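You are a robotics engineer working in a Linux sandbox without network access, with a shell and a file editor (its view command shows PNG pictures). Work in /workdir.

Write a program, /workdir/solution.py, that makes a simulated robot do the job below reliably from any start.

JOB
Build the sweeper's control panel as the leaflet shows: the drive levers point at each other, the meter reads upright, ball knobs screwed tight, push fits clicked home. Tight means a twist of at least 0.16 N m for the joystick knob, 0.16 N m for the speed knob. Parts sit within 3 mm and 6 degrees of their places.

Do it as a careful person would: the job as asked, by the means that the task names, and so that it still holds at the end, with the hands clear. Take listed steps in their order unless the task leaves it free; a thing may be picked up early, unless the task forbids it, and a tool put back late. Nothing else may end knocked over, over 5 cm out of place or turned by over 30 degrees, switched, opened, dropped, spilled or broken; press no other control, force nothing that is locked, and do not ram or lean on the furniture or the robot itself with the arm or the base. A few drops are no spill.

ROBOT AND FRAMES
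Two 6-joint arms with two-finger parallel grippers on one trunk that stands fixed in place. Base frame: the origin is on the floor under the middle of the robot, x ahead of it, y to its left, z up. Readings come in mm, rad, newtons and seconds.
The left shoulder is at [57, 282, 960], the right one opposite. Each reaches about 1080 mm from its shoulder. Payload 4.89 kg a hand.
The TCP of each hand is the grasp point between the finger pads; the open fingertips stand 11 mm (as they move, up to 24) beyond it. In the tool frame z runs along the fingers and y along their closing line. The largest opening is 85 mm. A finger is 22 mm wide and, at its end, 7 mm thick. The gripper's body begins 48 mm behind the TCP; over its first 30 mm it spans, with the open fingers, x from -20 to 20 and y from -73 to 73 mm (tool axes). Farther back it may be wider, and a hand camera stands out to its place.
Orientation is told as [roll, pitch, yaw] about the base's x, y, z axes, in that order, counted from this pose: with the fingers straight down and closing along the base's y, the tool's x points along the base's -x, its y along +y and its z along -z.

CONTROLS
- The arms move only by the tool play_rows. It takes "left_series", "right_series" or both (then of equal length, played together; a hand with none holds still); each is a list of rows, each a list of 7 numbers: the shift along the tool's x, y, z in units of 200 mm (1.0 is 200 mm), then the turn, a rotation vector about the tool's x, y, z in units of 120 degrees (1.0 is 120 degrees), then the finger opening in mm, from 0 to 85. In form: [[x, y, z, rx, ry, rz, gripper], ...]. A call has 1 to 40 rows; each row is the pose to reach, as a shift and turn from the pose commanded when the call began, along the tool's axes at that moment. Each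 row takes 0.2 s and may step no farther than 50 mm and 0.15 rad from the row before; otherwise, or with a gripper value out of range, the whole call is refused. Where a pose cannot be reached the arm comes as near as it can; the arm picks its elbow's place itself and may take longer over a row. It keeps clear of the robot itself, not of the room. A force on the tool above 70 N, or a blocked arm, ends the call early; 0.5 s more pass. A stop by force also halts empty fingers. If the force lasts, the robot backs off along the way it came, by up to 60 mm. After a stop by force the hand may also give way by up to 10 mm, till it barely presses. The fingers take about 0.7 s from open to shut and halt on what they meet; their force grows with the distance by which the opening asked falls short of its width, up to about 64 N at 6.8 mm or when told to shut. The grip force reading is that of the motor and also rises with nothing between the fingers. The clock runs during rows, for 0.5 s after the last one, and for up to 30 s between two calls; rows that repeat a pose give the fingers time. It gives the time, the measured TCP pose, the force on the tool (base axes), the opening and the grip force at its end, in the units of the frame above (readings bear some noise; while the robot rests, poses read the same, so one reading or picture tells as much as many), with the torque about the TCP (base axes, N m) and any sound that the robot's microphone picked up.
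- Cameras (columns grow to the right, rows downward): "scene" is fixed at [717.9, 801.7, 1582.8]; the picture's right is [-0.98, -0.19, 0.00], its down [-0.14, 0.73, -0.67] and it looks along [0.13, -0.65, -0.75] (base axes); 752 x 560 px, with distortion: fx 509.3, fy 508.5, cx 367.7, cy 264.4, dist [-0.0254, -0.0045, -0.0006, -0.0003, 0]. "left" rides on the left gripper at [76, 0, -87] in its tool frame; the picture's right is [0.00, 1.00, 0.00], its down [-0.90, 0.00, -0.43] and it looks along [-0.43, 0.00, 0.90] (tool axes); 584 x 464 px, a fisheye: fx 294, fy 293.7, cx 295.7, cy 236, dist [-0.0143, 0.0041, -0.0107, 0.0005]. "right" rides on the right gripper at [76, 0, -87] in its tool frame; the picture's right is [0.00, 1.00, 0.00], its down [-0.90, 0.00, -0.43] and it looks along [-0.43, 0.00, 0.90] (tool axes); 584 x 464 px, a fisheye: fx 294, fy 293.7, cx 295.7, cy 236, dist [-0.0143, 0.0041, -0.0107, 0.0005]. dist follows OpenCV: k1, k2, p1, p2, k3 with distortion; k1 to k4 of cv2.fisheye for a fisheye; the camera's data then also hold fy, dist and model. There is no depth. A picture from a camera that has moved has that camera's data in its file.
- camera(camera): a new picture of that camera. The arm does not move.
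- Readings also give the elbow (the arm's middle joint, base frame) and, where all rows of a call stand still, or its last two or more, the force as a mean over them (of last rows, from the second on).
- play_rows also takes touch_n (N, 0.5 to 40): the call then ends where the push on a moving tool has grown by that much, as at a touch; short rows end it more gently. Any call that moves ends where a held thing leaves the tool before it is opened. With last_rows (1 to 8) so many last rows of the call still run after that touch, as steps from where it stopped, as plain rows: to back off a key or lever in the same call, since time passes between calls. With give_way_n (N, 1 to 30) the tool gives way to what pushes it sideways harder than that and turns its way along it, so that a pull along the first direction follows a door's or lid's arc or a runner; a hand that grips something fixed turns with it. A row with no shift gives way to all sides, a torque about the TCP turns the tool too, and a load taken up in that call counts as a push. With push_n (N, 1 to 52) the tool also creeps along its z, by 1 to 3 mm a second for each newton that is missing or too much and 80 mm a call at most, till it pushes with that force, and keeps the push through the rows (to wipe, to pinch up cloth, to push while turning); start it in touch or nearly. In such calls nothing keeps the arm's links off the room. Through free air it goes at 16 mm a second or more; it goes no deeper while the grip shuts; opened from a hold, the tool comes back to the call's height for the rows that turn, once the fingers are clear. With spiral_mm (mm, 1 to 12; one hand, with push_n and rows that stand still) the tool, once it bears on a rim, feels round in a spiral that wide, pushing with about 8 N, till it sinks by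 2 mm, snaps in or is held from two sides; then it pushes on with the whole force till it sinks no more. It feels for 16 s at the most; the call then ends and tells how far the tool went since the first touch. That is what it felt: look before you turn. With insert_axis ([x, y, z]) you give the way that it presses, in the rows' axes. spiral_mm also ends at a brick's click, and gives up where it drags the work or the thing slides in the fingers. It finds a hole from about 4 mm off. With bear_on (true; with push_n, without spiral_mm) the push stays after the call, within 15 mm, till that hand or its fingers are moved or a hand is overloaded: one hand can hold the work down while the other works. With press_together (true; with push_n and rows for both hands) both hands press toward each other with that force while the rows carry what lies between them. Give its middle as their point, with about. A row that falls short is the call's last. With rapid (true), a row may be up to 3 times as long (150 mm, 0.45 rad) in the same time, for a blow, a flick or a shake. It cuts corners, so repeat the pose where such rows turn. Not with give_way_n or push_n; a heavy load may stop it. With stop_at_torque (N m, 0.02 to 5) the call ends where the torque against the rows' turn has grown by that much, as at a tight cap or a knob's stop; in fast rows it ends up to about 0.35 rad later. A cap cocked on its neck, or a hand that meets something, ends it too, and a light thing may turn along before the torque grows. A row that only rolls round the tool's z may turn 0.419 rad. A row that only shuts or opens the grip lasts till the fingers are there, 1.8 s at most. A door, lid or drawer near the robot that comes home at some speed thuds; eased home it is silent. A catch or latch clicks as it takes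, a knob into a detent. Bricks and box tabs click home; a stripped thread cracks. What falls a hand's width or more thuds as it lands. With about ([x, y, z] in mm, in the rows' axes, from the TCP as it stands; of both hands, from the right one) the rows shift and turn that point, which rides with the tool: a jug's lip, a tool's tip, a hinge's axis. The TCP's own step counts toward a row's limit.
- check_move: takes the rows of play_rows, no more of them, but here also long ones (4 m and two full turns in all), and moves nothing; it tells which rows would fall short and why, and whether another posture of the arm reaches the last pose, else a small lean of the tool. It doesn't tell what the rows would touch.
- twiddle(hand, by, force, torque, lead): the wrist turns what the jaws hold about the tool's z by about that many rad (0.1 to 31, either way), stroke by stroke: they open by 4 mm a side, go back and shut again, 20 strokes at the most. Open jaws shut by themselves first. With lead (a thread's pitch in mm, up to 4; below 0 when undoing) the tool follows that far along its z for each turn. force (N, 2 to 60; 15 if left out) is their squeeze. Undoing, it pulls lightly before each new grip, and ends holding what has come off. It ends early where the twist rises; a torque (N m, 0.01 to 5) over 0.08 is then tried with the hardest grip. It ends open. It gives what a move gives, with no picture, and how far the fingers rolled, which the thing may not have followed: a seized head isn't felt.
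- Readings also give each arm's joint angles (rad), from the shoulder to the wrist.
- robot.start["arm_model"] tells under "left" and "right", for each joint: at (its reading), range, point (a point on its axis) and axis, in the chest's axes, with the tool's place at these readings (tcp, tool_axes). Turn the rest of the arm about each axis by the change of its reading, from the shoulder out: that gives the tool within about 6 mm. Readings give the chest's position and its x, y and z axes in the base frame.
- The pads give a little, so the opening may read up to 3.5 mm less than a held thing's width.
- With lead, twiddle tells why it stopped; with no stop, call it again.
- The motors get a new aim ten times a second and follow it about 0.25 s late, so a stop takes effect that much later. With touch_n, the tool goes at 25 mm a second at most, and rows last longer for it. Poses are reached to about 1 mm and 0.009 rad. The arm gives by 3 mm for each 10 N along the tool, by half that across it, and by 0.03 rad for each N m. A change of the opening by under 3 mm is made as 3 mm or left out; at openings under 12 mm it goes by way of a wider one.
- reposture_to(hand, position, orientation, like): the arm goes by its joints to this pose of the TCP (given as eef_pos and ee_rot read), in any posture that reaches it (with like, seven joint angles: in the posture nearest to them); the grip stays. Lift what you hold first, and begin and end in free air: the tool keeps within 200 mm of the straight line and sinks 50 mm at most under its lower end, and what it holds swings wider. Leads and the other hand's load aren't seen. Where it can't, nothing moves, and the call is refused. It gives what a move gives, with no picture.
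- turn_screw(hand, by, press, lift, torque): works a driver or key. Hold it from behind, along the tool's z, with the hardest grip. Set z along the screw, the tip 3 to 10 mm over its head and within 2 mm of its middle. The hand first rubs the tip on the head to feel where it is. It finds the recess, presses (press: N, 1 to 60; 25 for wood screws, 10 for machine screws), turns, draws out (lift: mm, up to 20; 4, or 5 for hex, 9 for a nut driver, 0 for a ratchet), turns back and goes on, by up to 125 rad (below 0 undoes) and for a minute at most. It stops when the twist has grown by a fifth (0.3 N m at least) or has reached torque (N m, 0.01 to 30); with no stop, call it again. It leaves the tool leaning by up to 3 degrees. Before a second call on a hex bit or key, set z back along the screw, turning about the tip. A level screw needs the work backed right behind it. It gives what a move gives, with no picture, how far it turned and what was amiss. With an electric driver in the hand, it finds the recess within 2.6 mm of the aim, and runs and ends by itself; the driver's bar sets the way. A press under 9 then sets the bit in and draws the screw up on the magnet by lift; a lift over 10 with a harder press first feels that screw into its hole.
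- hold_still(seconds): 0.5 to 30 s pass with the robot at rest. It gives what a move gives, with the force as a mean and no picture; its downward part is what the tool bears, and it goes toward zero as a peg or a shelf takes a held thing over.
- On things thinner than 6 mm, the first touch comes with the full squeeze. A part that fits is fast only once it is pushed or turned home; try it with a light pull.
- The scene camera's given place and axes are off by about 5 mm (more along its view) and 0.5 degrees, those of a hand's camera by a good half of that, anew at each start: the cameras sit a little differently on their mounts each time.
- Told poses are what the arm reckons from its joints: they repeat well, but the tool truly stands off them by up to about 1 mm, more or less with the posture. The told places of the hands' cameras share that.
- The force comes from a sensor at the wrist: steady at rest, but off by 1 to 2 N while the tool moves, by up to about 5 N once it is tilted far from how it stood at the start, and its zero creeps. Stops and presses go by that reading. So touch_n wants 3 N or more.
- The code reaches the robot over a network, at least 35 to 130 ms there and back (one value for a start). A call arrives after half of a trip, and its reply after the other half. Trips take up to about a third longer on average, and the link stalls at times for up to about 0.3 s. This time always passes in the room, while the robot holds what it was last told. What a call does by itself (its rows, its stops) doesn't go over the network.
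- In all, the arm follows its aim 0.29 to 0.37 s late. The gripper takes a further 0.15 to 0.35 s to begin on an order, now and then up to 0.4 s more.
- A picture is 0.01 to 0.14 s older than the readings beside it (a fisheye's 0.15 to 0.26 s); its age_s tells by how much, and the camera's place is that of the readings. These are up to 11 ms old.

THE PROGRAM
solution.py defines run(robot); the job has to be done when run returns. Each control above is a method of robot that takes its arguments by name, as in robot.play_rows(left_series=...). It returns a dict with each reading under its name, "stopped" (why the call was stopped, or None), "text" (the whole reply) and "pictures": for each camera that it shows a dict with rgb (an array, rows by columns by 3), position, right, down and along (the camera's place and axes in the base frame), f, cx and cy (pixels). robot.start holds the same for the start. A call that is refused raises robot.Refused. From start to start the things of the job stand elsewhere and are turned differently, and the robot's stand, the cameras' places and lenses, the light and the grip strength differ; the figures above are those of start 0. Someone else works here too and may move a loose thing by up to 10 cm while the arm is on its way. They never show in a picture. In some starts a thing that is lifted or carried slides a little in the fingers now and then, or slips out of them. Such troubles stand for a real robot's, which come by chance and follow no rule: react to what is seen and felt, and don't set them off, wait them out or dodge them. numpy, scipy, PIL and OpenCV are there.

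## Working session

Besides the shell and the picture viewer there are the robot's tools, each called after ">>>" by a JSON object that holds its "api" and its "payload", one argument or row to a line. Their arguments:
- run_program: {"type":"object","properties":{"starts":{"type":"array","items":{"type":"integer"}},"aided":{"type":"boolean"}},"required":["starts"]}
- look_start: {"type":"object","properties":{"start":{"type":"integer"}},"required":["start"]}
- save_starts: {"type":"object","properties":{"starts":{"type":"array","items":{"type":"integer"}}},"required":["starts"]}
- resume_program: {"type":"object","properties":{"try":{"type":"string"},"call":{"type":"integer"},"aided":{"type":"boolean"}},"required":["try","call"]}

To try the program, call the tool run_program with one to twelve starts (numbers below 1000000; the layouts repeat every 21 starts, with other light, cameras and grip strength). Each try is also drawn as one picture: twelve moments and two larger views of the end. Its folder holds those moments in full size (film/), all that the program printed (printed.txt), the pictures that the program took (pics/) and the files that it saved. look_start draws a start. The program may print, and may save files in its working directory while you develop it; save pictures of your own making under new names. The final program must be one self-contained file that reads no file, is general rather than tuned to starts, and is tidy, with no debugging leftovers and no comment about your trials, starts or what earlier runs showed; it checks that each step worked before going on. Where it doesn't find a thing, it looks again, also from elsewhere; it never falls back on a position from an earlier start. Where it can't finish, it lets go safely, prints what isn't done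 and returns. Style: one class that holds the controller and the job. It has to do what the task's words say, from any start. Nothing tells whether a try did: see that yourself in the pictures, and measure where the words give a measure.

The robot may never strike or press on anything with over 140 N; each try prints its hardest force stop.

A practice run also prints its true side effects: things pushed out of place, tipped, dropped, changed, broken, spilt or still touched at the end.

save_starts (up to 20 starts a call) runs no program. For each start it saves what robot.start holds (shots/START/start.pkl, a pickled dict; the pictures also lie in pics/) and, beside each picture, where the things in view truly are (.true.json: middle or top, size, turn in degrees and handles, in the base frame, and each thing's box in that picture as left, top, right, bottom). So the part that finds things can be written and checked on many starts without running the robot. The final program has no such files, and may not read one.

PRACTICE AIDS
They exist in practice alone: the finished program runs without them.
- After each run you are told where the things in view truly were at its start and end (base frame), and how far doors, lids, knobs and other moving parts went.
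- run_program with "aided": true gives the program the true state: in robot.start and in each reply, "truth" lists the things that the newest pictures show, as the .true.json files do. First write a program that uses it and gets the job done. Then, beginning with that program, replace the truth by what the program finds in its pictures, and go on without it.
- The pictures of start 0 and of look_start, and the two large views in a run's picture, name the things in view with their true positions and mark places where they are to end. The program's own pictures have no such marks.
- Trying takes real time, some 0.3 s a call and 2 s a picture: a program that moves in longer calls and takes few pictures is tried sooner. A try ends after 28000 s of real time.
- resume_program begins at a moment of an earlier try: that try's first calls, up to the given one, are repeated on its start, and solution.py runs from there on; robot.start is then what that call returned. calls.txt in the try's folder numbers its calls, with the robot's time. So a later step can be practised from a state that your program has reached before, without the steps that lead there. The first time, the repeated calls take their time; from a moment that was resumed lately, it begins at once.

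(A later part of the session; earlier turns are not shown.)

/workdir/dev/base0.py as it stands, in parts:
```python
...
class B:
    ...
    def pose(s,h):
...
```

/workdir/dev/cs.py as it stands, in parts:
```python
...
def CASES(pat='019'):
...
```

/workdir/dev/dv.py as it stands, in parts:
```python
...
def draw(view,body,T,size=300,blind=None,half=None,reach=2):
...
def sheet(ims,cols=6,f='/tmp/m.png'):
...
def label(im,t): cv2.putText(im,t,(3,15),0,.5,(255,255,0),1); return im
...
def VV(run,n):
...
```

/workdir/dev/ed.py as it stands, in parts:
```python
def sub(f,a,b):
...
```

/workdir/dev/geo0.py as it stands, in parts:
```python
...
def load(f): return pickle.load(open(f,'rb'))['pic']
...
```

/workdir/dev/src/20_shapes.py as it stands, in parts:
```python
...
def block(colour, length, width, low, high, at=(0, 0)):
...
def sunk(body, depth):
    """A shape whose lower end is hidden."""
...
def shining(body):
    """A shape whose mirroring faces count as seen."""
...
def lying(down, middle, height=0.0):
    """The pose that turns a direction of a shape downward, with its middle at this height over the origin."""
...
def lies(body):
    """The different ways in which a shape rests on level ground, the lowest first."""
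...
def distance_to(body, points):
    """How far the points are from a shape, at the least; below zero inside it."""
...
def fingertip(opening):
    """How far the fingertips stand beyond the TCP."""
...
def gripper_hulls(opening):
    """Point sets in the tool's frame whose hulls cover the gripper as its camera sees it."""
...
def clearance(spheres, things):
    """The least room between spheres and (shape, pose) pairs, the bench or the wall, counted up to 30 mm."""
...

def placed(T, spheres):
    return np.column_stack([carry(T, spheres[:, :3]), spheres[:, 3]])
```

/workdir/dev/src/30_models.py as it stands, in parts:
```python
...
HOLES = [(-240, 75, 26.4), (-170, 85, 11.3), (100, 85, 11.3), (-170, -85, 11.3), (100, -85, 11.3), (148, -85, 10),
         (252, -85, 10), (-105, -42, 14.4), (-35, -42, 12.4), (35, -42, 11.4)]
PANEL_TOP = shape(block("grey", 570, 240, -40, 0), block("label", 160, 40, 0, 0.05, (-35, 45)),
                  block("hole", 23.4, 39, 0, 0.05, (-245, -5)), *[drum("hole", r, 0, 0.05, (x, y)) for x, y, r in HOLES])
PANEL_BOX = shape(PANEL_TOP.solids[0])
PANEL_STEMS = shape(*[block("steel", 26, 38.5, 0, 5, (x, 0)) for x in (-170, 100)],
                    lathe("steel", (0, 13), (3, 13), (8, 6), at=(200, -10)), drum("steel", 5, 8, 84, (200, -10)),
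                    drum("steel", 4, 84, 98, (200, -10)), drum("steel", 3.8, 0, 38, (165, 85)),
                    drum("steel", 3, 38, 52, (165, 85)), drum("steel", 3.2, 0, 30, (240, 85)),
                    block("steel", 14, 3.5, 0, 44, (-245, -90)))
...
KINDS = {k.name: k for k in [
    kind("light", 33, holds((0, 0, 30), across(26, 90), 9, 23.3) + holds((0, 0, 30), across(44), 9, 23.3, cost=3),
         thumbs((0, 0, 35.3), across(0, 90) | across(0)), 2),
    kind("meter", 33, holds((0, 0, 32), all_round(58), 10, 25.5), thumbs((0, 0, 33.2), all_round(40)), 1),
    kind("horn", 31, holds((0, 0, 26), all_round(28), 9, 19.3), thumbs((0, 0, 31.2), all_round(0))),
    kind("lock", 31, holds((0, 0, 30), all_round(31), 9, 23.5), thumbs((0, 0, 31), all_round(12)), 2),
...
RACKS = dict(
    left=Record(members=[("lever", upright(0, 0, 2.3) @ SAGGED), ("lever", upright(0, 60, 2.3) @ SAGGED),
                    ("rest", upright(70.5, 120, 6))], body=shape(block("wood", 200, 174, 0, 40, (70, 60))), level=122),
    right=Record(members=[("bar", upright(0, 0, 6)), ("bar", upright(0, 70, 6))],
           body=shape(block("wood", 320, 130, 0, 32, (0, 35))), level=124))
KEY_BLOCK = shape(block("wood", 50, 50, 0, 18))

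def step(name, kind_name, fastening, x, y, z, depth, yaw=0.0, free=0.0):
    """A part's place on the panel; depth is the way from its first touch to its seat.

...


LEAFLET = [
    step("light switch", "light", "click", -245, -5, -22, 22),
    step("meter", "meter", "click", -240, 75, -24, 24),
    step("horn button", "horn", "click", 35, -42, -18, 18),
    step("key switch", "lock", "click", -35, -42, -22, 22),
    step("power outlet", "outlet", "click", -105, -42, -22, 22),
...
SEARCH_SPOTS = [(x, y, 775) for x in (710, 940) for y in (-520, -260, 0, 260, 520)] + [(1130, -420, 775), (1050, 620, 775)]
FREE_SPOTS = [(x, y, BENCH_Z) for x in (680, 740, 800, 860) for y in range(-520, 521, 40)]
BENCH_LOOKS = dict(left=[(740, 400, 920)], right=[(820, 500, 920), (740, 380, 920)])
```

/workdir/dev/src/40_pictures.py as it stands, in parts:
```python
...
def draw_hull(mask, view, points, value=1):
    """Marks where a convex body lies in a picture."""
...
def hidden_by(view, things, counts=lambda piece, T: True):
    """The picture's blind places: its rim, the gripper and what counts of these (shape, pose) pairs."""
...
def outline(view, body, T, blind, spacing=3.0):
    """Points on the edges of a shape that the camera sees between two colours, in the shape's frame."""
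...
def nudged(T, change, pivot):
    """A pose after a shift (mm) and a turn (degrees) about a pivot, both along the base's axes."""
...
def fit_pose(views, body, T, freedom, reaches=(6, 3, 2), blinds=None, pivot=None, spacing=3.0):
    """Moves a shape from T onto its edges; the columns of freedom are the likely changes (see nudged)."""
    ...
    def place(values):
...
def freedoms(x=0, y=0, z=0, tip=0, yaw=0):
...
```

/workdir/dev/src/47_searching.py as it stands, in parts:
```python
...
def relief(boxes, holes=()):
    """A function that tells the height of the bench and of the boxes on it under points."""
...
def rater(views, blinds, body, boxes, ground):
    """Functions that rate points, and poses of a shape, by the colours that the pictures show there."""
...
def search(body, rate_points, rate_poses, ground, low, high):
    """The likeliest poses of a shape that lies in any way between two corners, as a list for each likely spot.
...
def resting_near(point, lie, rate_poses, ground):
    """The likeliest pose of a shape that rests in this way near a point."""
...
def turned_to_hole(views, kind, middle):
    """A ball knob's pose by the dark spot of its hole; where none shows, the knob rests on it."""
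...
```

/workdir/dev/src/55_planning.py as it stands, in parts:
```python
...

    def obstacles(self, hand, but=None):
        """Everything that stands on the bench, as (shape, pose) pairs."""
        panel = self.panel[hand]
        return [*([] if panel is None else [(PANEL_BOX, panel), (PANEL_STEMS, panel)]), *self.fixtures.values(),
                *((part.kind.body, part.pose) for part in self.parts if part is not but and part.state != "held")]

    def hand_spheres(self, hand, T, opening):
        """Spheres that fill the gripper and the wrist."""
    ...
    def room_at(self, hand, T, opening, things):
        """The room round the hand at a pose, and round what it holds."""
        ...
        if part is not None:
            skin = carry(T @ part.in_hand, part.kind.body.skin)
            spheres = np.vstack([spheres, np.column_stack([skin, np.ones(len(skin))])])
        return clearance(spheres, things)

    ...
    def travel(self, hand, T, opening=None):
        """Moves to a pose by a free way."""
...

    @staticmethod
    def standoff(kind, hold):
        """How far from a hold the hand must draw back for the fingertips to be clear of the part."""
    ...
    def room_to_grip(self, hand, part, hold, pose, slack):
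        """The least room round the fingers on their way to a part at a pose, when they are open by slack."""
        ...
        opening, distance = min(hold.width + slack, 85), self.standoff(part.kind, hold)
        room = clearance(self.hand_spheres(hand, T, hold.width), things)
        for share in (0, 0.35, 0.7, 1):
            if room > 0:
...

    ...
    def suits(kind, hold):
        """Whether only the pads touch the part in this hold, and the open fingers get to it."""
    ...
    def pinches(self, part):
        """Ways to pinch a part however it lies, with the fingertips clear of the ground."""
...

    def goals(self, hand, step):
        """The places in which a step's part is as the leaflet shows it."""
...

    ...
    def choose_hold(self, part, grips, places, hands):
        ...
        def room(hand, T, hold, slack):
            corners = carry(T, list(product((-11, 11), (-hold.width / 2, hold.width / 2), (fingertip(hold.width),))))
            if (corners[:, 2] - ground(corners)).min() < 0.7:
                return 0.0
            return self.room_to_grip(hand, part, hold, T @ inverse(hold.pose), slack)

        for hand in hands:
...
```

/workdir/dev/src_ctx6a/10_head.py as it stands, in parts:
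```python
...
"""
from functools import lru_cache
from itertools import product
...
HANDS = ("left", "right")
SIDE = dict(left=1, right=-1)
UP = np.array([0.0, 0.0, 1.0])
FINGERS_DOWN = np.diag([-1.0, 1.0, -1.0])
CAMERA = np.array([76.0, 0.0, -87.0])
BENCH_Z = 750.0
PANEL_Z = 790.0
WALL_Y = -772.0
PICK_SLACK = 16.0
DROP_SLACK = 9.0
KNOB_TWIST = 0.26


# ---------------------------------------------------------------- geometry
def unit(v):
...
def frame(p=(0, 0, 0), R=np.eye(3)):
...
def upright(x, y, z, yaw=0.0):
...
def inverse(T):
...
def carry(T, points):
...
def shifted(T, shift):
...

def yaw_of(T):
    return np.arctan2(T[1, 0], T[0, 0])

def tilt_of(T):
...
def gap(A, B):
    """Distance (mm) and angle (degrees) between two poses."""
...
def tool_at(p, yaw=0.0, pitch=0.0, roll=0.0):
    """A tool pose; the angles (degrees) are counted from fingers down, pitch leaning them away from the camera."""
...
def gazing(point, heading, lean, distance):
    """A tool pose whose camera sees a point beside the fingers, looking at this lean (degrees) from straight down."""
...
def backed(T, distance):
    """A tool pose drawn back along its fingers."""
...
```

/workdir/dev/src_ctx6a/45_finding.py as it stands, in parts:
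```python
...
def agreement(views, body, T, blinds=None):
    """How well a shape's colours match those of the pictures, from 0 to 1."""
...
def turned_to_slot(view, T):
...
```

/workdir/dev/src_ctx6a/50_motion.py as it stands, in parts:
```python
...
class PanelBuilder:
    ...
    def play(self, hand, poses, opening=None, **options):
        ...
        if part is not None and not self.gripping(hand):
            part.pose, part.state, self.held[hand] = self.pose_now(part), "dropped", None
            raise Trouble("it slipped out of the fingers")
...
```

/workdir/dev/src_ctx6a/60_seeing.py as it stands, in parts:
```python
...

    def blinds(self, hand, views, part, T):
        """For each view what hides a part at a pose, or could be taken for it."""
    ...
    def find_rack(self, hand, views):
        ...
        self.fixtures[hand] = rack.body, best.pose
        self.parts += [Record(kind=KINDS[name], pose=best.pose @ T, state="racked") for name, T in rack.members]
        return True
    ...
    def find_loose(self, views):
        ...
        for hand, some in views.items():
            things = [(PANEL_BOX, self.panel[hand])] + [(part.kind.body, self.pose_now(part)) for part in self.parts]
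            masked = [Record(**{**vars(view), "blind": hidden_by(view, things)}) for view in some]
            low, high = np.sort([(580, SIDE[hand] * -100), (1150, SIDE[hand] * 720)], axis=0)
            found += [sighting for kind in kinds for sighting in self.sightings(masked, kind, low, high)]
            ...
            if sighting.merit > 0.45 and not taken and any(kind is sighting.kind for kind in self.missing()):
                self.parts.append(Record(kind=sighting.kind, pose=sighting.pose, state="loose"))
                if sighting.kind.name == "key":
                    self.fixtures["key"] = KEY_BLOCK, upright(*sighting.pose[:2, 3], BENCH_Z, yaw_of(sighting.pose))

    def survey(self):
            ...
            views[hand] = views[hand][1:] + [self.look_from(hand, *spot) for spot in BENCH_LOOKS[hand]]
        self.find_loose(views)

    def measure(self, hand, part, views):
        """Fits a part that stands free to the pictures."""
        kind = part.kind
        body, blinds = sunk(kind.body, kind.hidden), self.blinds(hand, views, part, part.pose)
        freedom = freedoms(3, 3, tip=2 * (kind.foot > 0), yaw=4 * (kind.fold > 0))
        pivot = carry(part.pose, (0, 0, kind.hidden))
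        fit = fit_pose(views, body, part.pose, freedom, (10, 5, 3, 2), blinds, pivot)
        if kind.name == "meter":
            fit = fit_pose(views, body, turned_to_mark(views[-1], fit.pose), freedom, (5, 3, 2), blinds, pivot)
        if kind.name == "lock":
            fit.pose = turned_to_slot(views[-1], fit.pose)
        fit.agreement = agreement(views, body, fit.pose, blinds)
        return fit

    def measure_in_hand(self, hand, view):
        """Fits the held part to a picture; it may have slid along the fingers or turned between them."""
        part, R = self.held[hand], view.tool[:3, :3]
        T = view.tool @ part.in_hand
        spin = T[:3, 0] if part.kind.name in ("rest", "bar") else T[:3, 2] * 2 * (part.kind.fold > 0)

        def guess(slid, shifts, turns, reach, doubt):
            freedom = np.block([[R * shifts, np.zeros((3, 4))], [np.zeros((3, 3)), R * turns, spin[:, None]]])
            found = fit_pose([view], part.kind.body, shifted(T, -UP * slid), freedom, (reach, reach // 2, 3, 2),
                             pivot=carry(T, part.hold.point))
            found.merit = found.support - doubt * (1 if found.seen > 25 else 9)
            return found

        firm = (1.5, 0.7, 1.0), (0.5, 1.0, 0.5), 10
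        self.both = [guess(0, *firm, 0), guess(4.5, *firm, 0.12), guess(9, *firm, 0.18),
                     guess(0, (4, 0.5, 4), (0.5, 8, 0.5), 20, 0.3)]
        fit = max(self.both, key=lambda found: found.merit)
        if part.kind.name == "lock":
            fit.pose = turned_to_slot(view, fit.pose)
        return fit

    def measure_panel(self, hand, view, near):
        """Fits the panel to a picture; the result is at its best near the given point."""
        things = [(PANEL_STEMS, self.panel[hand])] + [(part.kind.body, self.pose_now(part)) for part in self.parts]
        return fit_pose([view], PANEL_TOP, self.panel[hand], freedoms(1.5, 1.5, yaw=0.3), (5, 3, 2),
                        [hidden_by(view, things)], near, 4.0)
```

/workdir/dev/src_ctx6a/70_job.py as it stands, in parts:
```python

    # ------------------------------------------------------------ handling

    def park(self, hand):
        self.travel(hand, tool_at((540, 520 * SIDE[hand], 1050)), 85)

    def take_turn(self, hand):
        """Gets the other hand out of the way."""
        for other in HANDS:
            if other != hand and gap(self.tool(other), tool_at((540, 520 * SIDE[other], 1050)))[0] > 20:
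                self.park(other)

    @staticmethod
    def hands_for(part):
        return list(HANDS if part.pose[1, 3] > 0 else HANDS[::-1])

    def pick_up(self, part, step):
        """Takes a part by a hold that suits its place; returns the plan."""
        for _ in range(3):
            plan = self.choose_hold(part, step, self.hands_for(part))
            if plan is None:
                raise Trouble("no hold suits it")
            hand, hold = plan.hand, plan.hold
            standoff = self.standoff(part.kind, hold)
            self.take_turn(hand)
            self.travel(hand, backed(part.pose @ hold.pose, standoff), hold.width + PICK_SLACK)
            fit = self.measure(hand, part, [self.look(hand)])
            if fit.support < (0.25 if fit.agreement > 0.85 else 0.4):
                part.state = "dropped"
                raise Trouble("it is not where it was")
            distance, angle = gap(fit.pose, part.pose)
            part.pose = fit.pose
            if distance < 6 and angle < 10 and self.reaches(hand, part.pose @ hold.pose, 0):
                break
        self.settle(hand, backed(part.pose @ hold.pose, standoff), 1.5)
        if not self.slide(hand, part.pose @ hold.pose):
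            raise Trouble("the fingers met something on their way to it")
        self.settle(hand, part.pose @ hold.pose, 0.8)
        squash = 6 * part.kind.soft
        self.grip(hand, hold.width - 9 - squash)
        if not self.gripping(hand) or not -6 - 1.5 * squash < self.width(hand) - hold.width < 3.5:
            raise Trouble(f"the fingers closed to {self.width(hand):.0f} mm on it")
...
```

```bash
cd /workdir/dev; python - <<'E'
from ed import sub
f='/workdir/dev/src/55_planning.py'; s=open(f).read(); a=s.index('    def goals(')
open(f,'w').write(s[:a]+'''    def way_out(self, part):
        """How far a part must be lifted to come free."""
        things, body = self.obstacles(HANDS[0], part), part.kind.body
        points = carry(part.pose, np.vstack([body.skin, body.samples]))
        for rise in range(10, 120, 5):
            if clearance(as_spheres(points + UP * rise), things) > 7:
                return rise
        return 45

    def goals(self, hand, step):
        """The places in which a step's part is as the leaflet shows it."""
        return [place(T, step.depth, step.free, step.rest, True)
                for T in spun(self.panel[hand] @ step.place, step.kind.fold or 24)]

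    def free_spots(self, part):
        """A few spots of the bench with room for a part, and for a hand round it."""
        spots, chosen = np.array(FREE_SPOTS), []
        room = np.min([distance_to(body, carry(inverse(T), spots + 15 * UP))
                       for body, T in self.obstacles(HANDS[0], part)], axis=0)
        away = np.linalg.norm(spots - self.middle_of(part), axis=1)
        for spot in spots[np.argsort(away / 30 - np.minimum(room, 70 + part.kind.body.size / 2))]:
            if len(chosen) < 3 and all(np.linalg.norm(spot - other) > 130 for other in chosen):
                chosen.append(spot)
        return chosen

    def vacant(self, part, places):
        """Those of the places in which a part meets nothing."""
        others = [(other.kind.body, other.pose) for other in self.parts if other is not part and other.state != "lost"]
        things = self.obstacles(HANDS[0], part)
        return [spot for spot in places if clearance(as_spheres(carry(spot.pose, part.kind.body.skin) + 12 * UP),
                                                     others if spot.depth else things) > 9]

    def slots(self, part):
        """The places in which a part stands in the rack or the block that it came in."""
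        return self.vacant(part, [place(T, part.kind.hidden) for other in self.parts if other.kind is part.kind
                                  for T in spun(other.slot, 4 if part.kind.name == "lever" else 2)])

    def stands(self, part):
        """Places in which a part stands upright on the bench."""
        return self.vacant(part, [place(T) for spot in self.free_spots(part) for T in spun(frame(spot), 12)])

    def lays(self, part, hold, spots):
        """Places in which a hold can leave a part on its side; a ball knob stays so only in a hole of the panel."""
        kind, (_, closing, along) = part.kind, hold.pose[:3, :3].T
        down = np.array([0.0, 1.0, 0.0]) if kind.large or abs(closing[2]) > 0.9 else unit(np.cross(closing, UP))
        down *= np.sign(down @ along + 1e-9)
        lie, depth = lying(down, kind.body.middle, ((kind.body.points - kind.body.middle) @ down).max()), 0
        if kind.ball:
            lie, depth = lying(down, kind.level * UP), 8
            spots = [carry(self.panel[HANDS[0]], (x, y, np.sqrt(kind.body.high[0] ** 2 - r ** 2))) for x, y, r in HOLES[3:7]]
        poses = [T @ lie for spot in spots for T in spun(frame(spot), 12)]
        return [place(T, depth) for T in poses if kind.large or T[0, 2] < 0.4]

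    def twist_if_reached(self, hand, T, rise):
        """The last joint's angle (degrees) at a pose, or None unless the hand gets there and this far above it."""
        if T[2, 2] < 0.2 and all(self.reaches(hand, shifted(T, UP * z)) for z in (0, rise)):
            return np.degrees(self.twist_and_spare(hand, T)[0])
        return None

    def choose_place(self, hand, part, hold, places, twist, most=np.inf):
        """The cost and the best of the places for a part that comes in this hold, with this twist of the wrist."""
        options, best = [], (most, None)
        for spot in places:
            here = self.twist_if_reached(hand, spot.pose @ hold.pose, spot.depth + 12)
            if here is not None:
                flipped = spot.final and part.kind.fold == 2 and spot.pose[:3, 0] @ part.pose[:3, 0] < 0
                options.append(((abs(here) + abs(twist - here)) / 30 + 10 * flipped, spot))
        for cost, spot in sorted(options, key=lambda option: option[0]):
            if cost >= best[0]:
                break
            room = 2 * self.room_to_grip(hand, part, hold, shifted(spot.pose, UP * spot.free), DROP_SLACK)
            cost += 4 * max(7 - room, 0)
            if room > 2 and cost < best[0]:
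                best = cost, spot
        return best

    def choose_hold(self, part, grips, places):
        """The hand, the hold and the place that suit a part best; places(hand, hold) lists the latter."""
        options, best, rise = [], (np.inf, None), self.way_out(part)
        for (rank, hand), hold in product(enumerate(self.hands_for(self.middle_of(part))), grips):
            T = part.pose @ hold.pose
            twist = self.twist_if_reached(hand, T, rise - 5)
            if twist is not None:
                shunned = sum(distance < 8 and angle < 14 for distance, angle in (gap(T, other) for other in part.shunned))
                options.append((hold.cost + abs(twist) / 30 + 15 * rank + 40 * shunned, hand, hold, twist))
        for cost, hand, hold, twist in sorted(options, key=lambda option: option[0]):
            if cost >= best[0]:
                break
            room = self.room_to_grip(hand, part, hold, part.pose, PICK_SLACK)
            cost += 4 * max(7 - room, 0)
            if room > 2 and cost < best[0] and self.suits(part.kind, hold):
                more, spot = self.choose_place(hand, part, hold, places(hand, hold), twist, best[0] - cost)
                if spot is not None:
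                    best = cost + more, Record(hand=hand, hold=hold, place=spot, cost=cost + more)
        return best[1]

    def plan_for(self, part, step):
        """How to bring a part to its place, or else into a better pose for that."""
        goals = {hand: self.goals(hand, step) for hand in HANDS}
        plan = self.choose_hold(part, part.kind.holds, lambda hand, hold: goals[hand])
        if plan is None:
            grips, spots = self.pinches(part), self.free_spots(part)
            if part.kind.name in ("key", "lever"):
                plan, stands = self.choose_hold(part, grips, lambda hand, hold: goals[hand]), self.slots(part)
            else:
                stands = self.stands(part)
            plan = (plan or self.choose_hold(part, grips, lambda hand, hold: stands)
                    or self.choose_hold(part, grips, lambda hand, hold: self.vacant(part, self.lays(part, hold, spots))))
        if plan is None:
            raise Trouble("no hold suits it as it lies")
        return plan
''')
sub('src/55_planning.py','''    def obstacles(self, hand, but=None):
        """Everything that stands on the bench, as (shape, pose) pairs."""
        panel = self.panel[hand]
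        return [*([] if panel is None else [(PANEL_BOX, panel), (PANEL_STEMS, panel)]), *self.fixtures.values(),
                *((part.kind.body, part.pose) for part in self.parts if part is not but and part.state != "held")]
''','''    def boxes(self, hand):
        """The panel, the racks and the key's block, as (shape, pose) pairs."""
        return [] if self.panel[hand] is None else [(PANEL_BOX, self.panel[hand]), *self.fixtures.values()]

    def obstacles(self, hand, but=None):
        """Everything that is known to stand on the bench."""
        panel = self.panel[hand]
        return [*([] if panel is None else [(PANEL_BOX, panel), (PANEL_STEMS, panel)]), *self.fixtures.values(),
                *((part.kind.body, part.pose) for part in self.parts if part is not but and part.state in ("ready", "fitted"))]
''')
sub('src/55_planning.py','''        return [] if self.panel[hand] is None else [(PANEL_BOX, self.panel[hand]), *self.fixtures.values()]''','''        return [(PANEL_BOX, self.panel[hand]), *self.fixtures.values()]''')
sub('src/55_planning.py','''            skin = carry(T @ part.in_hand, part.kind.body.skin)
            spheres = np.vstack([spheres, np.column_stack([skin, np.ones(len(skin))])])
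''','''            spheres = np.vstack([spheres, as_spheres(carry(T @ part.in_hand, part.kind.body.skin), 1.0)])
''')
sub('src/55_planning.py','''        room = clearance(self.hand_spheres(hand, T, hold.width), things)
''','''        corners = carry(T, list(product((-11, 11), (-hold.width / 2, hold.width / 2), (fingertip(hold.width),))))
        if clearance(as_spheres(corners), self.boxes(hand)) < 0.7:
            return 0.0
        room = clearance(self.hand_spheres(hand, T, hold.width), things)
''')
sub('src/20_shapes.py','''def placed(T, spheres):''','''def as_spheres(points, radius=0.0):
    return np.column_stack([points, np.full(len(points), radius)])


def placed(T, spheres):''')
sub('src/10_head.py','''def yaw_of(T):''','''def spun(T, count):
    """A pose turned about its z to this many even steps."""
    return [T @ upright(0, 0, 0, 2 * np.pi * i / count) for i in range(count)]


def yaw_of(T):''')
sub('src/30_models.py','''def step(name, kind_name''','''def place(pose, depth=0.0, free=0.0, rest=0.0, final=False):
    """Where a part is to be put; see step."""
    return Record(pose=pose, depth=depth, free=free, rest=rest, final=final)


def new_part(kind_of, pose):
    """A part as it is supplied. Its state is ready, held, fitted or lost; shunned lists tool poses that failed on it."""
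    return Record(kind=kind_of, pose=pose, slot=pose, state="ready", shunned=[])


def step(name, kind_name''')

f='/workdir/dev/src/60_seeing.py'; s=open(f).read()
a=s.index('    def blinds('); b=s.index('    @staticmethod\n    def sightings')
s=s[:a]+'''    def blinds(self, hand, views, part, T=None):
        """For each view what could be taken for a part, or hide it at a pose; without one, wherever it lies."""
        things = [(PANEL_STEMS, self.panel[hand]), (PANEL_TOP, self.panel[hand]), *self.fixtures.values(),
                  *((other.kind.body, self.pose_now(other)) for other in self.parts
                    if other is not part and other.state != "lost")]
        colours = {*part.kind.body.colours}
        colours |= {mark for mark, colour in (("hole", "black"), ("label", "white")) if colour in colours}

        def counts(view, piece, X):
            if piece.colour in (*colours, "hole", "label"):
                return piece.colour in colours
            if T is None:
                return piece.colour not in ("grey", "wood")
            eye, middle = carry(inverse(X), [view.pose[:3, 3], carry(T, part.kind.body.middle)])
            if piece.colour in ("grey", "wood"):
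                return not (np.array([eye, middle]) @ piece.planes[:, :3].T + piece.planes[:, 3] > -6).all(0).any()
            return np.linalg.norm(piece.points - eye, axis=1).min() < np.linalg.norm(middle - eye)

        return [hidden_by(view, things, partial(counts, view)) for view in views]

    def pose_now(self, part):
        return self.tool(part.hand) @ part.in_hand if part.state == "held" else part.pose

    def middle_of(self, part):
        return carry(self.pose_now(part), part.kind.body.middle)

    def buried(self, hand, T):
        """How deep the foot of an upright part stands in the panel, a rack or the block."""
        depth = relief(self.boxes(hand))(T[None, :3, 3])[0] - T[2, 3]
        return depth + 1 if depth > 3 and tilt_of(T) < 45 else 0.0

'''+s[b:]
s=s.replace('''[Record(kind=KINDS[name], pose=best.pose @ T, state="racked") for name, T in rack.members]''','''[new_part(KINDS[name], best.pose @ T) for name, T in rack.members]''')
s=s.replace('''self.parts.append(Record(kind=sighting.kind, pose=sighting.pose, state="loose"))
                if sighting.kind.name == "key":
                    self.fixtures["key"] = KEY_BLOCK, upright(*sighting.pose[:2, 3], BENCH_Z, yaw_of(sighting.pose))
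''','''self.parts.append(new_part(sighting.kind, sighting.pose))
                self.note_block(self.parts[-1])

    def note_block(self, part):
        """A key that stands upright on the bench stands in its block."""
        if part.kind.name == "key" and tilt_of(part.pose) < 12 and part.pose[2, 3] < BENCH_Z + 12:
            self.fixtures["key"] = KEY_BLOCK, upright(*part.pose[:2, 3], BENCH_Z, yaw_of(part.pose))
            part.slot = part.pose
''')
s=s.replace('''        self.find_loose(views)

''','''        self.find_loose(views)
        for kind in self.missing():
            self.parts.append(new_part(kind, upright(*SEARCH_SPOTS[0])))
            self.parts[-1].state = "lost"

    def find_lying(self, hand, views, part, step, point, reach):
        """The best fit of a part that may lie in any way within reach of a point, also in its slot or its place."""
        kind, panel, body = part.kind, self.panel[hand], shining(part.kind.body)
        boxes = self.boxes(hand)
        ground = relief(boxes, [(*carry(panel, (x, y, 0))[:2], radius) for x, y, radius in HOLES])
        rate_points, rate_poses = rater(views, self.blinds(hand, views, part), body, boxes, ground)
        low, high = np.maximum(point[:2] - reach, BENCH_CORNERS[0]), np.minimum(point[:2] + reach, BENCH_CORNERS[1])
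        guesses = [(T, freedoms(1, 1, 4, 3, 4), 1.1) for T in [part.slot] * (kind.hidden > 0) + [
            shifted(T, UP * rise) for T in spun(panel @ step.place, 8 if kind.name == "meter" else 1)
            for rise in (0, step.depth / 2)] if gap(T, frame(point))[0] < reach + 100]
        for poses in search(body, rate_points, rate_poses, ground, low, high):
            guesses += [(T, freedoms(3, 3, 3, 8, 8), 1.0) for T in poses]
            guesses += [(resting_near(carry(poses[0], body.middle), lie, rate_poses, relief(boxes)),
                         freedoms(3, 3, 0.3, 1, 8), 1.1) for lie in lies(body)[:1 if kind.ball else None]]
        fits = []
        for T, freedom, odds in guesses:
            seen, blinds = sunk(body, self.buried(hand, T) or -np.inf), self.blinds(hand, views, part, T)
            fits.append(fit_pose(views, seen, T, freedom, (6, 4, 3, 2), blinds))
            colour = agreement(views, seen, fits[-1].pose, blinds)
            fits[-1].merit = odds * fits[-1].support * (0.3 + 0.7 * colour) * min(1, fits[-1].seen / 50)
        return max(fits, key=lambda fit: fit.merit)

    def seek(self, part, step):
        """Looks for a lost part where it was last, and then all over the bench."""
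        kind, best, last = part.kind, Record(merit=0.0), self.middle_of(part)
        last[2] = min(last[2], PANEL_Z)
        for point in [last, *sorted(np.array(SEARCH_SPOTS, float), key=lambda spot: np.linalg.norm(spot - last))]:
            hand = self.hands_for(point)[0]
            views = self.look_round(hand, point)
            if len(views) < 2:
                continue
            fit = self.find_lying(hand, views, part, step, point, 160 + kind.body.size / 2)
            if fit.merit > 0.15 and (fit.merit < 0.6 or kind.ball):
                point = carry(fit.pose, kind.body.middle)
                hand, part.pose, part.state = self.hands_for(point)[0], fit.pose, "ready"
                try:
                    views = self.look_round(hand, point, **({} if kind.large else CLOSE_LOOKS)) or views
                finally:
                    part.state = "lost"
                fit = self.find_lying(hand, views, part, step, point, 15 + kind.body.size / 2)
            if kind.ball:
                fit.pose = turned_to_hole(views, kind, carry(fit.pose, UP * kind.level))[0]
            best = max(best, fit, key=lambda found: found.merit)
            if best.merit > (0.25 if kind.name == "lock" else 0.38):
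                break
        if best.merit < 0.2:
            raise Trouble("it is not to be found")
        if kind.name == "seal" and tilt_of(best.pose) > 120:
            best.pose = best.pose @ frame(UP * kind.body.high[2], FINGERS_DOWN)
        part.pose, part.state = best.pose, "ready"
        self.note_block(part)

''')
a=s.index('    def measure(self'); b=s.index('    def measure_panel(')
s=s[:a]+'''    def measure(self, hand, part, views):
        """Fits a part whose pose is roughly known to the pictures."""
        kind, depth, standing = part.kind, self.buried(hand, part.pose), tilt_of(part.pose) < 12
        body, blinds = sunk(kind.body, depth or -np.inf), self.blinds(hand, views, part, part.pose)
        freedom = freedoms(3, 3, tip=2 * (kind.foot > 0 and standing), yaw=4 * (kind.fold > 0 or not standing))
        pivot = carry(part.pose, (0, 0, depth) if standing else kind.body.middle)
        fit = fit_pose(views, body, part.pose, freedom, (10, 5, 3, 2), blinds, pivot)
        if kind.name == "meter" and standing:
            fit = fit_pose(views, body, turned_to_mark(views[-1], fit.pose), freedom, (5, 3, 2), blinds, pivot)
        if kind.name == "lock" and standing:
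            fit.pose = turned_to_slot(views[-1], fit.pose)
        fit.agreement = agreement(views, body, fit.pose, blinds)
        return fit

    def measure_in_hand(self, hand, views):
        """Fits the held part to pictures; it may have slid in the fingers or turned between them."""
        part, R = self.held[hand], self.tool(hand)[:3, :3]
        T = self.pose_now(part)
        pivot, blinds = carry(T, part.hold.point), self.blinds(hand, views, part, T)
        spin = T[:3, 0] if part.kind.name in ("rest", "bar") else T[:3, 2] * 2 * (part.kind.fold > 0)

        def guess(slid, tipped, shifts, turns, reach, doubt):
            freedom = np.block([[R * shifts, np.zeros((3, 4))], [np.zeros((3, 3)), R * turns, spin[:, None]]])
            start = nudged(T, np.r_[-slid * (UP - R[:, 1] * R[2, 1]), tipped * R[:, 1]], pivot)
            found = fit_pose(views, part.kind.body, start, freedom, (reach, reach // 2, 3, 2), blinds, pivot)
            found.merit, found.moved = found.support - doubt * (1 if found.seen > 25 else 9), doubt > 0
            return found

        firm, loose = ((1.5, 0.7, 1.0), (0.5, 1.0, 0.5), 10), ((4, 0.5, 4), (0.5, 8, 0.5), 20)
        fits = [guess(0, 0, *firm, 0), guess(4.5, 0, *firm, 0.12), guess(9, 0, *firm, 0.18), guess(0, 0, *loose, 0.3)]
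        if len(views) > 1:
            fits += [guess(slid, tipped, (4, 1, 4), (2, 6, 2), 10, 0.01) for slid in (0, 8, 16) for tipped in range(-24, 25, 8)]
        fit = max(fits, key=lambda found: found.merit)
        if part.kind.name == "lock" and R[:, 2] @ T[:3, 2] < -0.9:
            fit.pose = turned_to_slot(views[0], fit.pose)
        return fit

    def side_views(self, hand):
        """A picture of what a hand holds, taken by the other hand if that has room for it."""
        other, point = OTHER[hand], self.middle_of(self.held[hand])
        mine = self.hand_spheres(hand, self.tool(hand), self.width(hand))
        for lean, heading, distance in product((60, 50), (50, 65, 80), (360, 430)):
            T = gazing(point, SIDE[hand] * heading, lean, distance)
            spheres = self.hand_spheres(other, T, 85)
            apart = np.linalg.norm(spheres[:, None, :3] - mine[:, :3], axis=2) - spheres[:, 3:] - mine[:, 3]
            if self.reaches(other, T, 10) and apart.min() > 70 and clearance(spheres, self.obstacles(other)) > 20:
                self.travel(other, T, 85)
                view = self.look(other)
                self.park(other)
                view.pose = self.panel[hand] @ inverse(self.panel[other]) @ view.pose
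                for hull in gripper_hulls(self.width(hand)):
                    draw_hull(view.blind, view, carry(self.tool(hand), hull))
                view.blind = cv2.dilate(view.blind, np.ones((5, 5), np.uint8))
                return [view]
        return []

'''+s[b:]
s=s.replace('''[(part.kind.body, self.pose_now(part)) for part in self.parts]
        return fit_pose([view], PANEL_TOP''','''[(part.kind.body, self.pose_now(part)) for part in self.parts
                                                      if part.state != "lost"]
        return fit_pose([view], PANEL_TOP''')
open(f,'w').write(s)
sub('src/10_head.py','from functools import lru_cache','from functools import lru_cache, partial')
sub('src/10_head.py','SIDE = dict(left=1, right=-1)\n','SIDE = dict(left=1, right=-1)\nOTHER = dict(left="right", right="left")\n')
sub('src/10_head.py','PANEL_Z = 790.0\n','BENCH_CORNERS = (600.0, -700.0), (1380.0, 700.0)\nPANEL_Z = 790.0\n')
sub('src/30_models.py','BENCH_LOOKS = dict(','CLOSE_LOOKS = dict(count=4, leans=(35, 45, 55, 25), distances=(170, 210, 260, 320))\nBENCH_LOOKS = dict(')
sub('src/50_motion.py','self.pose_now(part), "dropped", None','self.pose_now(part), "lost", None')

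open('/workdir/dev/src/70_job.py','w').write('''
    # ------------------------------------------------------------ handling

    def park(self, hand):
        T = tool_at((540, 520 * SIDE[hand], 1050))
        if gap(self.tool(hand), T)[0] > 20:
            self.travel(hand, T, 85)

    def take_turn(self, hand):
        """Gets the other hand out of the way."""
        self.park(OTHER[hand])

    @staticmethod
    def hands_for(point):
        return HANDS if point[1] > 0 else HANDS[::-1]

    def pick_up(self, part, step):
        """Takes a part by a hold that suits where it goes; returns the plan."""
        for _ in range(3):
            plan = self.plan_for(part, step)
            hand, hold = plan.hand, plan.hold
            standoff = self.standoff(part.kind, hold)
            self.take_turn(hand)
            part.shunned.append(part.pose @ hold.pose)
            self.travel(hand, backed(part.pose @ hold.pose, standoff), hold.width + PICK_SLACK)
            fit = self.measure(hand, part, [self.look(hand)])
            if fit.support < (0.25 if fit.agreement > 0.85 else 0.4) and fit.seen > 15:
                raise Trouble("it is not where it was")
            part.shunned.pop()
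            distance, angle = gap(fit.pose, part.pose)
            part.pose = fit.pose
            if distance < 6 and angle < 10 and self.reaches(hand, part.pose @ hold.pose, 0):
                break
        if gap(part.pose, part.slot)[0] < 8:
            part.slot = part.pose
        T, rise, squash = part.pose @ hold.pose, self.way_out(part), 6 * part.kind.soft
        part.shunned.append(T)
        self.settle(hand, backed(T, standoff), 1.5)
        if not self.slide(hand, T):
            raise Trouble("the fingers met something on their way to it")
        self.settle(hand, T, 0.8)
        self.grip(hand, hold.width - 9 - squash)
        if not self.gripping(hand) or not -6 - 1.5 * squash < self.width(hand) - hold.width < 3.5:
            raise Trouble(f"the fingers closed to {self.width(hand):.0f} mm on it")
        part.shunned.pop()
        part.hand, part.hold, self.held[hand] = hand, hold, part
        part.state, part.in_hand = "held", inverse(self.tool(hand)) @ part.pose
        part.in_hand[1, 3] -= carry(part.in_hand, hold.point)[1]
        plan.stuck = not any(self.slide(hand, shifted(T, UP * rise), 20.0) for _ in range(2))
        return plan

    def let_go(self, hand, state):
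        part = self.held[hand]
        part.pose, part.state, self.held[hand] = self.pose_now(part), state, None
        self.grip(hand, part.hold.width + DROP_SLACK)
        self.withdraw(hand, self.standoff(part.kind, part.hold))

    def withdraw(self, hand, distance):
        self.slide(hand, self.within_reach(hand, backed(self.tool(hand), distance)), 12.0)

    def lower(self, hand, distance, touch):
        self.slide(hand, shifted(self.tool(hand), -UP * distance), touch)

    def hover(self, hand, spot):
        """The tool pose in which the held part hangs over a place."""
        part = self.held[hand]
        return shifted(spot.pose, UP * (spot.depth + 12 + 8 * part.kind.large)) @ inverse(part.in_hand)

    def aim(self, hand, spot, doubtful):
        """Brings the held part over a place and looks at both; returns the place as seen from there."""
        part = self.held[hand]
        self.travel(hand, self.within_reach(hand, self.hover(hand, spot)))
        views = [self.look(hand)]
        fit = self.measure_in_hand(hand, views)
        if part.kind.large and spot.depth and (doubtful or fit.moved or fit.support < 0.75):
            fit = self.measure_in_hand(hand, views + self.side_views(hand))
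        if fit.support > 0.4 and not part.kind.soft:
            part.in_hand = inverse(self.tool(hand)) @ fit.pose
        if spot.final:
            fit = self.measure_panel(hand, views[0], spot.pose[:3, 3])
            if fit.support > 0.4:
                return Record(**{**vars(spot), "pose": fit.pose @ inverse(self.panel[hand]) @ spot.pose})
        return spot

    def insert(self, hand, spot):
        """Lowers the held part into a place, feeling for it where it bears on a rim; tells whether it went in."""
        part = self.held[hand]

        def short():
            return self.pose_now(part)[2, 3] - spot.pose[2, 3] - spot.rest

        enough = min((spot.depth - spot.rest) / 2, 6 + spot.free) if spot.depth else 12
        T = spot.pose @ inverse(part.in_hand)
        self.follow(hand, [shifted(T, UP * (spot.depth + 6))])
        self.slide(hand, shifted(T, UP * (spot.rest - 6)), 5.0 if spot.depth else 3.5)
        spirals = 0
        while short() > enough:
            before = short()
            self.lower(hand, before + 6, 9.0)
            if short() > max(before - 1.5, enough):
                if spirals == 2:
                    return False
                spirals += 1
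                self.play(hand, [self.tool(hand)] * 3, push_n=10, spiral_mm=2 + 2 * spirals,
                          insert_axis=[float(x) for x in -self.tool(hand)[2, :3]])
        if spot.depth or short() > 2:
            self.lower(hand, short() + 6, 8.0 if spot.depth else 3.5)
        return True

    def put(self, hand, spot, doubtful=False):
        """Brings the held part into a place and keeps hold of it; returns the place as it was seen."""
        for attempt in range(3):
            seen = self.aim(hand, spot, doubtful or attempt > 0)
            if self.insert(hand, seen):
                return seen
            self.slide(hand, self.hover(hand, seen), 20.0)
        raise Trouble("it does not go in")

    def set_aside(self, hand):
        """Sets the held part down on the bench, or back into its block, and lets go of it."""
        part = self.held[hand]
        hold, twist = Record(**{**vars(part.hold), "pose": inverse(part.in_hand)}), self.twist_and_spare(hand, self.tool(hand))[0]
        for places in (self.slots(part) if part.kind.hidden else [], self.stands(part),
                       self.vacant(part, self.lays(part, hold, self.free_spots(part)))):
            spot = self.choose_place(hand, part, part.hold, places, np.degrees(twist))[1]
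            if spot is not None and self.insert(hand, self.aim(hand, spot, True)):
                break
            if spot is not None:
                self.slide(hand, self.hover(hand, spot), 20.0)
        else:
            self.lower(hand, 200, 4.0)
        self.let_go(hand, "lost")

    def clear_up(self):
        """After a trouble, sets down what is held and draws the hands back."""
        for hand in HANDS:
            try:
                if self.held[hand] is not None:
                    self.set_aside(hand)
            except (Trouble, self.robot.Refused):
                if self.held[hand] is not None:
                    self.lower(hand, 200, 4.0)
                    self.let_go(hand, "lost")
            if self.room_at(hand, self.tool(hand), self.width(hand), self.obstacles(hand)) < 20 or self.opening[hand] < 85:
                self.grip(hand, max(self.opening[hand], self.width(hand) + DROP_SLACK * self.gripping(hand)))
                self.withdraw(hand, 35)

    # ------------------------------------------------------------ fitting

    def press_on(self, part):
        """Presses a part home with the fingertips; tells whether it clicked."""
        for hand, press in product(self.hands_for(part.pose[:3, 3]), sorted(part.kind.presses, key=lambda press: press.cost)):
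            T = part.pose @ press.pose
            if (all(self.reaches(hand, shifted(T, UP * z)) for z in (-16, 20))
                    and abs(self.twist_and_spare(hand, T)[0]) < 1.7
                    and clearance(self.hand_spheres(hand, T, press.width), self.obstacles(hand, part)) > 3):
                self.take_turn(hand)
                self.travel(hand, shifted(T, UP * 20))
                self.grip(hand, press.width)
                self.slide(hand, shifted(T, -UP * 6), 4.0)
                clicked = self.push(hand, 52, 8.0)
                self.slide(hand, shifted(T, UP * 25), 12.0)
                return clicked
        return False

    def screw_tight(self, hand):
        """Turns a knob down its thread till the twist has risen; tells whether it has."""
        for _ in range(5):
            stopped = self.call("twiddle", hand=hand, by=31, force=25, torque=KNOB_TWIST, lead=1.25)["stopped"]
            if stopped:
                return "torque asked for" in stopped
        return False

    def fasten(self, hand, step):
        """Screws or pushes the held part home; tells whether that worked."""
        if step.fastening == "screw":
            return self.screw_tight(hand)
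        if step.fastening == "click":
            return self.push(hand, 46, 1.0)
        if not step.free:
            self.push(hand, 12, 8.0)
        return True

    def inspect(self, hand, part):
        """Fits a part that should sit at its place to a new picture."""
        view, body = self.look(hand), sunk(part.kind.body, PANEL_Z - part.pose[2, 3])
        return fit_pose([view], body, part.pose, freedoms(1, 1, 4, 1, 2 * (part.kind.fold > 0)), (10, 5, 3, 2),
                        self.blinds(hand, [view], part, part.pose))

    def sits(self, hand, T, step, slack=0.0):
        """Whether a pose is that of a step's place."""
        for goal in self.goals(hand, step):
            off = inverse(goal.pose) @ T
            turned = gap(goal.pose, T)[1] if step.kind.fold else tilt_of(off)
            if np.hypot(*off[:2, 3]) < 3 + slack and abs(off[2, 3]) < 3 + slack and turned < 5 + slack:
                return True
        return False

    def install(self, part, step, plan):
        """Puts the held part into its place, makes it fast and checks that."""
        hand, spot = plan.hand, plan.place
        if not plan.stuck:
            spot = self.put(hand, spot, not any(plan.hold is hold for hold in part.kind.holds))
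        fast = self.fasten(hand, step)
        self.let_go(hand, "ready")
        part.pose = spot.pose
        if step.fastening != "click" or not self.clicked():
            fit = self.inspect(hand, part)
            if (step.fastening != "click" or part.kind.large) and (
                    fit.support < 0.5 or not self.sits(hand, fit.pose, step, 0.5 if fast else 4)):
                raise Trouble("it does not sit in its place")
        if not (self.press_on(part) if step.fastening == "click" and not self.clicked() else fast or self.clicked()):
            raise Trouble("it is not fast")

    def do_step(self, step):
        """Does one step of the leaflet, taking its part up again as often as that needs."""
        free = [part for part in self.parts if part.kind is step.kind and part.state != "fitted"]
        if not free:
            raise Trouble("it is not to be found")
        part, self.sounds, why = min(free, key=lambda part: (part.state == "lost", part.pose[0, 3])), "", None
        for _ in range(TRIES):
            try:
                if part.state == "lost":
                    self.seek(part, step)
                    if step.fastening == "plain" and self.sits(self.hands_for(part.pose[:3, 3])[0], part.pose, step):
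                        break
                plan = self.pick_up(part, step)
                if plan.stuck and not self.sits(plan.hand, part.pose, step, step.depth):
                    part.shunned.append(self.tool(plan.hand))
                    self.let_go(plan.hand, "lost")
                    raise Trouble("it is stuck")
                if plan.place.final:
                    self.install(part, step, plan)
                    break
                seen = self.put(plan.hand, plan.place, True)
                self.let_go(plan.hand, "ready" if tilt_of(seen.pose) < 5 else "lost")
                part.pose = seen.pose
            except (Trouble, self.robot.Refused) as trouble:
                why = trouble
                self.report(step, trouble)
                self.clear_up()
                if step.fastening == "click" and self.clicked():
                    part.pose = self.panel[HANDS[0]] @ step.place
                    break
                part.state = "lost"
        else:
            raise Trouble(why or "it would not come into a pose to be fitted from")
        part.state = "fitted"

    def clicked(self):
        return "snap" in self.sounds

    @staticmethod
    def report(step, trouble):
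        print(f"{step.name}: {trouble}")
''')
sub('src/10_head.py','KNOB_TWIST = 0.26\n','KNOB_TWIST = 0.26\nTRIES = 10\n')
E
cat > t33.py <<'E'
from cs import *
from dv import _st
import multiprocessing as mp
def builder(v):
    b=PanelBuilder(Record(start=_st)); b.panel={h:v.panel for h in HANDS}
    b.fixtures={k:(RACKS[k].body if k in RACKS else KEY_BLOCK,T) for k,T in v.d['fixtures'].items() if k in RACKS or k=='key'}
    b.parts=[new_part(KINDS[k],T) for k,T,s in v.parts if s not in('held','dropped','lost')]; return b
def setup(i):
    c=C[i]; vs=[VV(c.run,n) for n in (c.more[:4] or c.views)]; b=builder(vs[0]); part=new_part(KINDS[c.name],c.last); st=[s for s in LEAFLET if s.name==vs[0].tag][0]
    if part.kind.large:
        R=RACKS['right' if c.name=='bar' else 'left']; X=b.fixtures['right' if c.name=='bar' else 'left'][1]
        part.slot=[X@T for n,T in R.members if n==c.name and not any(gap(q.pose,X@T)[0]<15 for q in b.parts)][0]
    for j in range(i):
        if C[j].run==c.run and j in DONE: b.parts.append(new_part(KINDS[C[j].name],DONE[j]))
    b.parts.append(part); part.state='lost'; return c,vs,b,part,st
def do(i):
    c,vs,b,part,st=setup(i); body=shining(part.kind.body); h=vs[0].hand; t=time.time()
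    at=np.array(c.truth['centre'],float) if c.truth and c.more else carry(c.last,body.middle)
    f=b.find_lying(h,vs,part,st,at,160+body.size/2); m=carry(f.pose,body.middle); x=''
    if part.kind.ball: f.pose,x=turned_to_hole(vs,part.kind,carry(f.pose,UP*part.kind.level)); x=f' h{x:.2f}'
    txt=f'{i} {c.name} e{np.linalg.norm(m-c.truth["centre"]) if c.truth else -1:.0f} z{m[2]:.0f} t{tilt_of(f.pose):.0f} m{f.merit:.2f}{x} {time.time()-t:.0f}s'
    bl=b.blinds(h,vs,part,f.pose); j=int(np.argmax([len(outline(v,body,f.pose,q).points) for v,q in zip(vs,bl)]))
    return txt,label(draw(vs[j],body,f.pose,120,bl[j]),str(i)),f.pose,f.merit
C=CASES(); DONE=pickle.load(open('done.pkl','rb')) if glob.glob('done.pkl') else {}
if __name__=='__main__':
    ids=list(map(int,sys.argv[1:])) or range(len(C)); cv2.setNumThreads(1)
    with mp.Pool(2) as P: R=P.map(do,ids,1)
    for i,r in zip(ids,R):
        DONE.pop(i,0)
        if r[3]>0.25: DONE[i]=r[2]
    pickle.dump(DONE,open('done.pkl','wb'))
    print(' | '.join(r[0] for r in R)); sheet([r[1] for r in R],10)
E
export OMP_NUM_THREADS=1 OPENBLAS_NUM_THREADS=1; time python t33.py
```

```text
0 horn e2 z805 t76 m0.55 6s | 1 lock e2 z799 t48 m0.52 6s | 2 seal e2 z755 t0 m0.95 5s | 3 speed e-1 z803 t0 m0.24 h0.00 6s | 4 lever e4 z803 t93 m0.73 7s | 5 lever e3 z813 t42 m0.56 6s | 6 bar e104 z810 t116 m0.55 7s | 7 horn e1 z790 t0 m0.54 6s | 8 lock e1 z766 t180 m0.51 4s | 9 outlet e1 z766 t82 m0.66 5s | 10 speed e-1 z764 t0 m0.83 h0.10 4s | 11 joystick e3 z769 t152 m0.72 h0.97 4s | 12 lever e3 z784 t89 m0.71 6s | 13 horn e1 z764 t72 m0.68 6s | 14 lock e1 z766 t0 m0.49 5s | 15 seal e1 z755 t0 m0.87 5s | 16 seal e2 z796 t180 m0.96 4s | 17 speed e-1 z763 t0 m0.79 h0.00 4s | 18 brake e-1 z799 t89 m0.81 4s | 19 bar e107 z792 t95 m0.48 5s | 20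 horn e2 z806 t0 m0.63 6s | 21 lock e6 z766 t123 m0.33 5s | 22 outlet e1 z798 t41 m0.70 5s | 23 seal e1 z756 t0 m0.90 6s | 24 speed e-1 z764 t0 m0.88 h0.09 4s | 25 joystick e-1 z768 t150 m0.78 h0.93 4s | 26 broom e-1 z764 t68 m0.81 4s | 27 lever e3 z782 t90 m0.76 6s | 28 bar e321 z843 t3 m0.36 5s | 29 light e2 z768 t1 m0.56 6s | 30 lock e1 z800 t53 m0.51 5s | 31 cover e3 z803 t59 m0.51 4s | 32 seal e2 z755 t180 m0.89 5s | 33 speed e-1 z803 t0 m0.69 h0.10 4s | 34 joystick e-1 z766 t150 m0.83 h0.75 4s | 35 brake e-1 z808 t66 m0.68 4s | 36 bar e108 z803 t105 m0.48 5s | 37 bar e3 z774 t103 m0.82 5s | 38 horn e1 z765 t2 m0.43 6s | 39 lock e8 z771 t117 m0.26 6s | 40 seal e1 z796 t0 m0.90 5s | 41 speed e-1 z762 t0 m0.85 h0.00 4s | 42 joystick e-1 z766 t156 m0.99 h0.22 3s | 43 bar e792 z886 t85 m0.38 5s | 44 light e1 z763 t76 m0.50 6s | 45 lock e1 z799 t46 m0.54 5s | 46 seal e-1 z755 t180 m0.66 5s | 47 speed e-1 z803 t0 m0.69 h0.02 5s | 48 joystick e-1 z766 t0 m0.81 h0.14 3s | 49 lever e2 z791 t69 m0.70 6s
real	2m10.997s
user	3m49.600s
sys	0m23.459s
```

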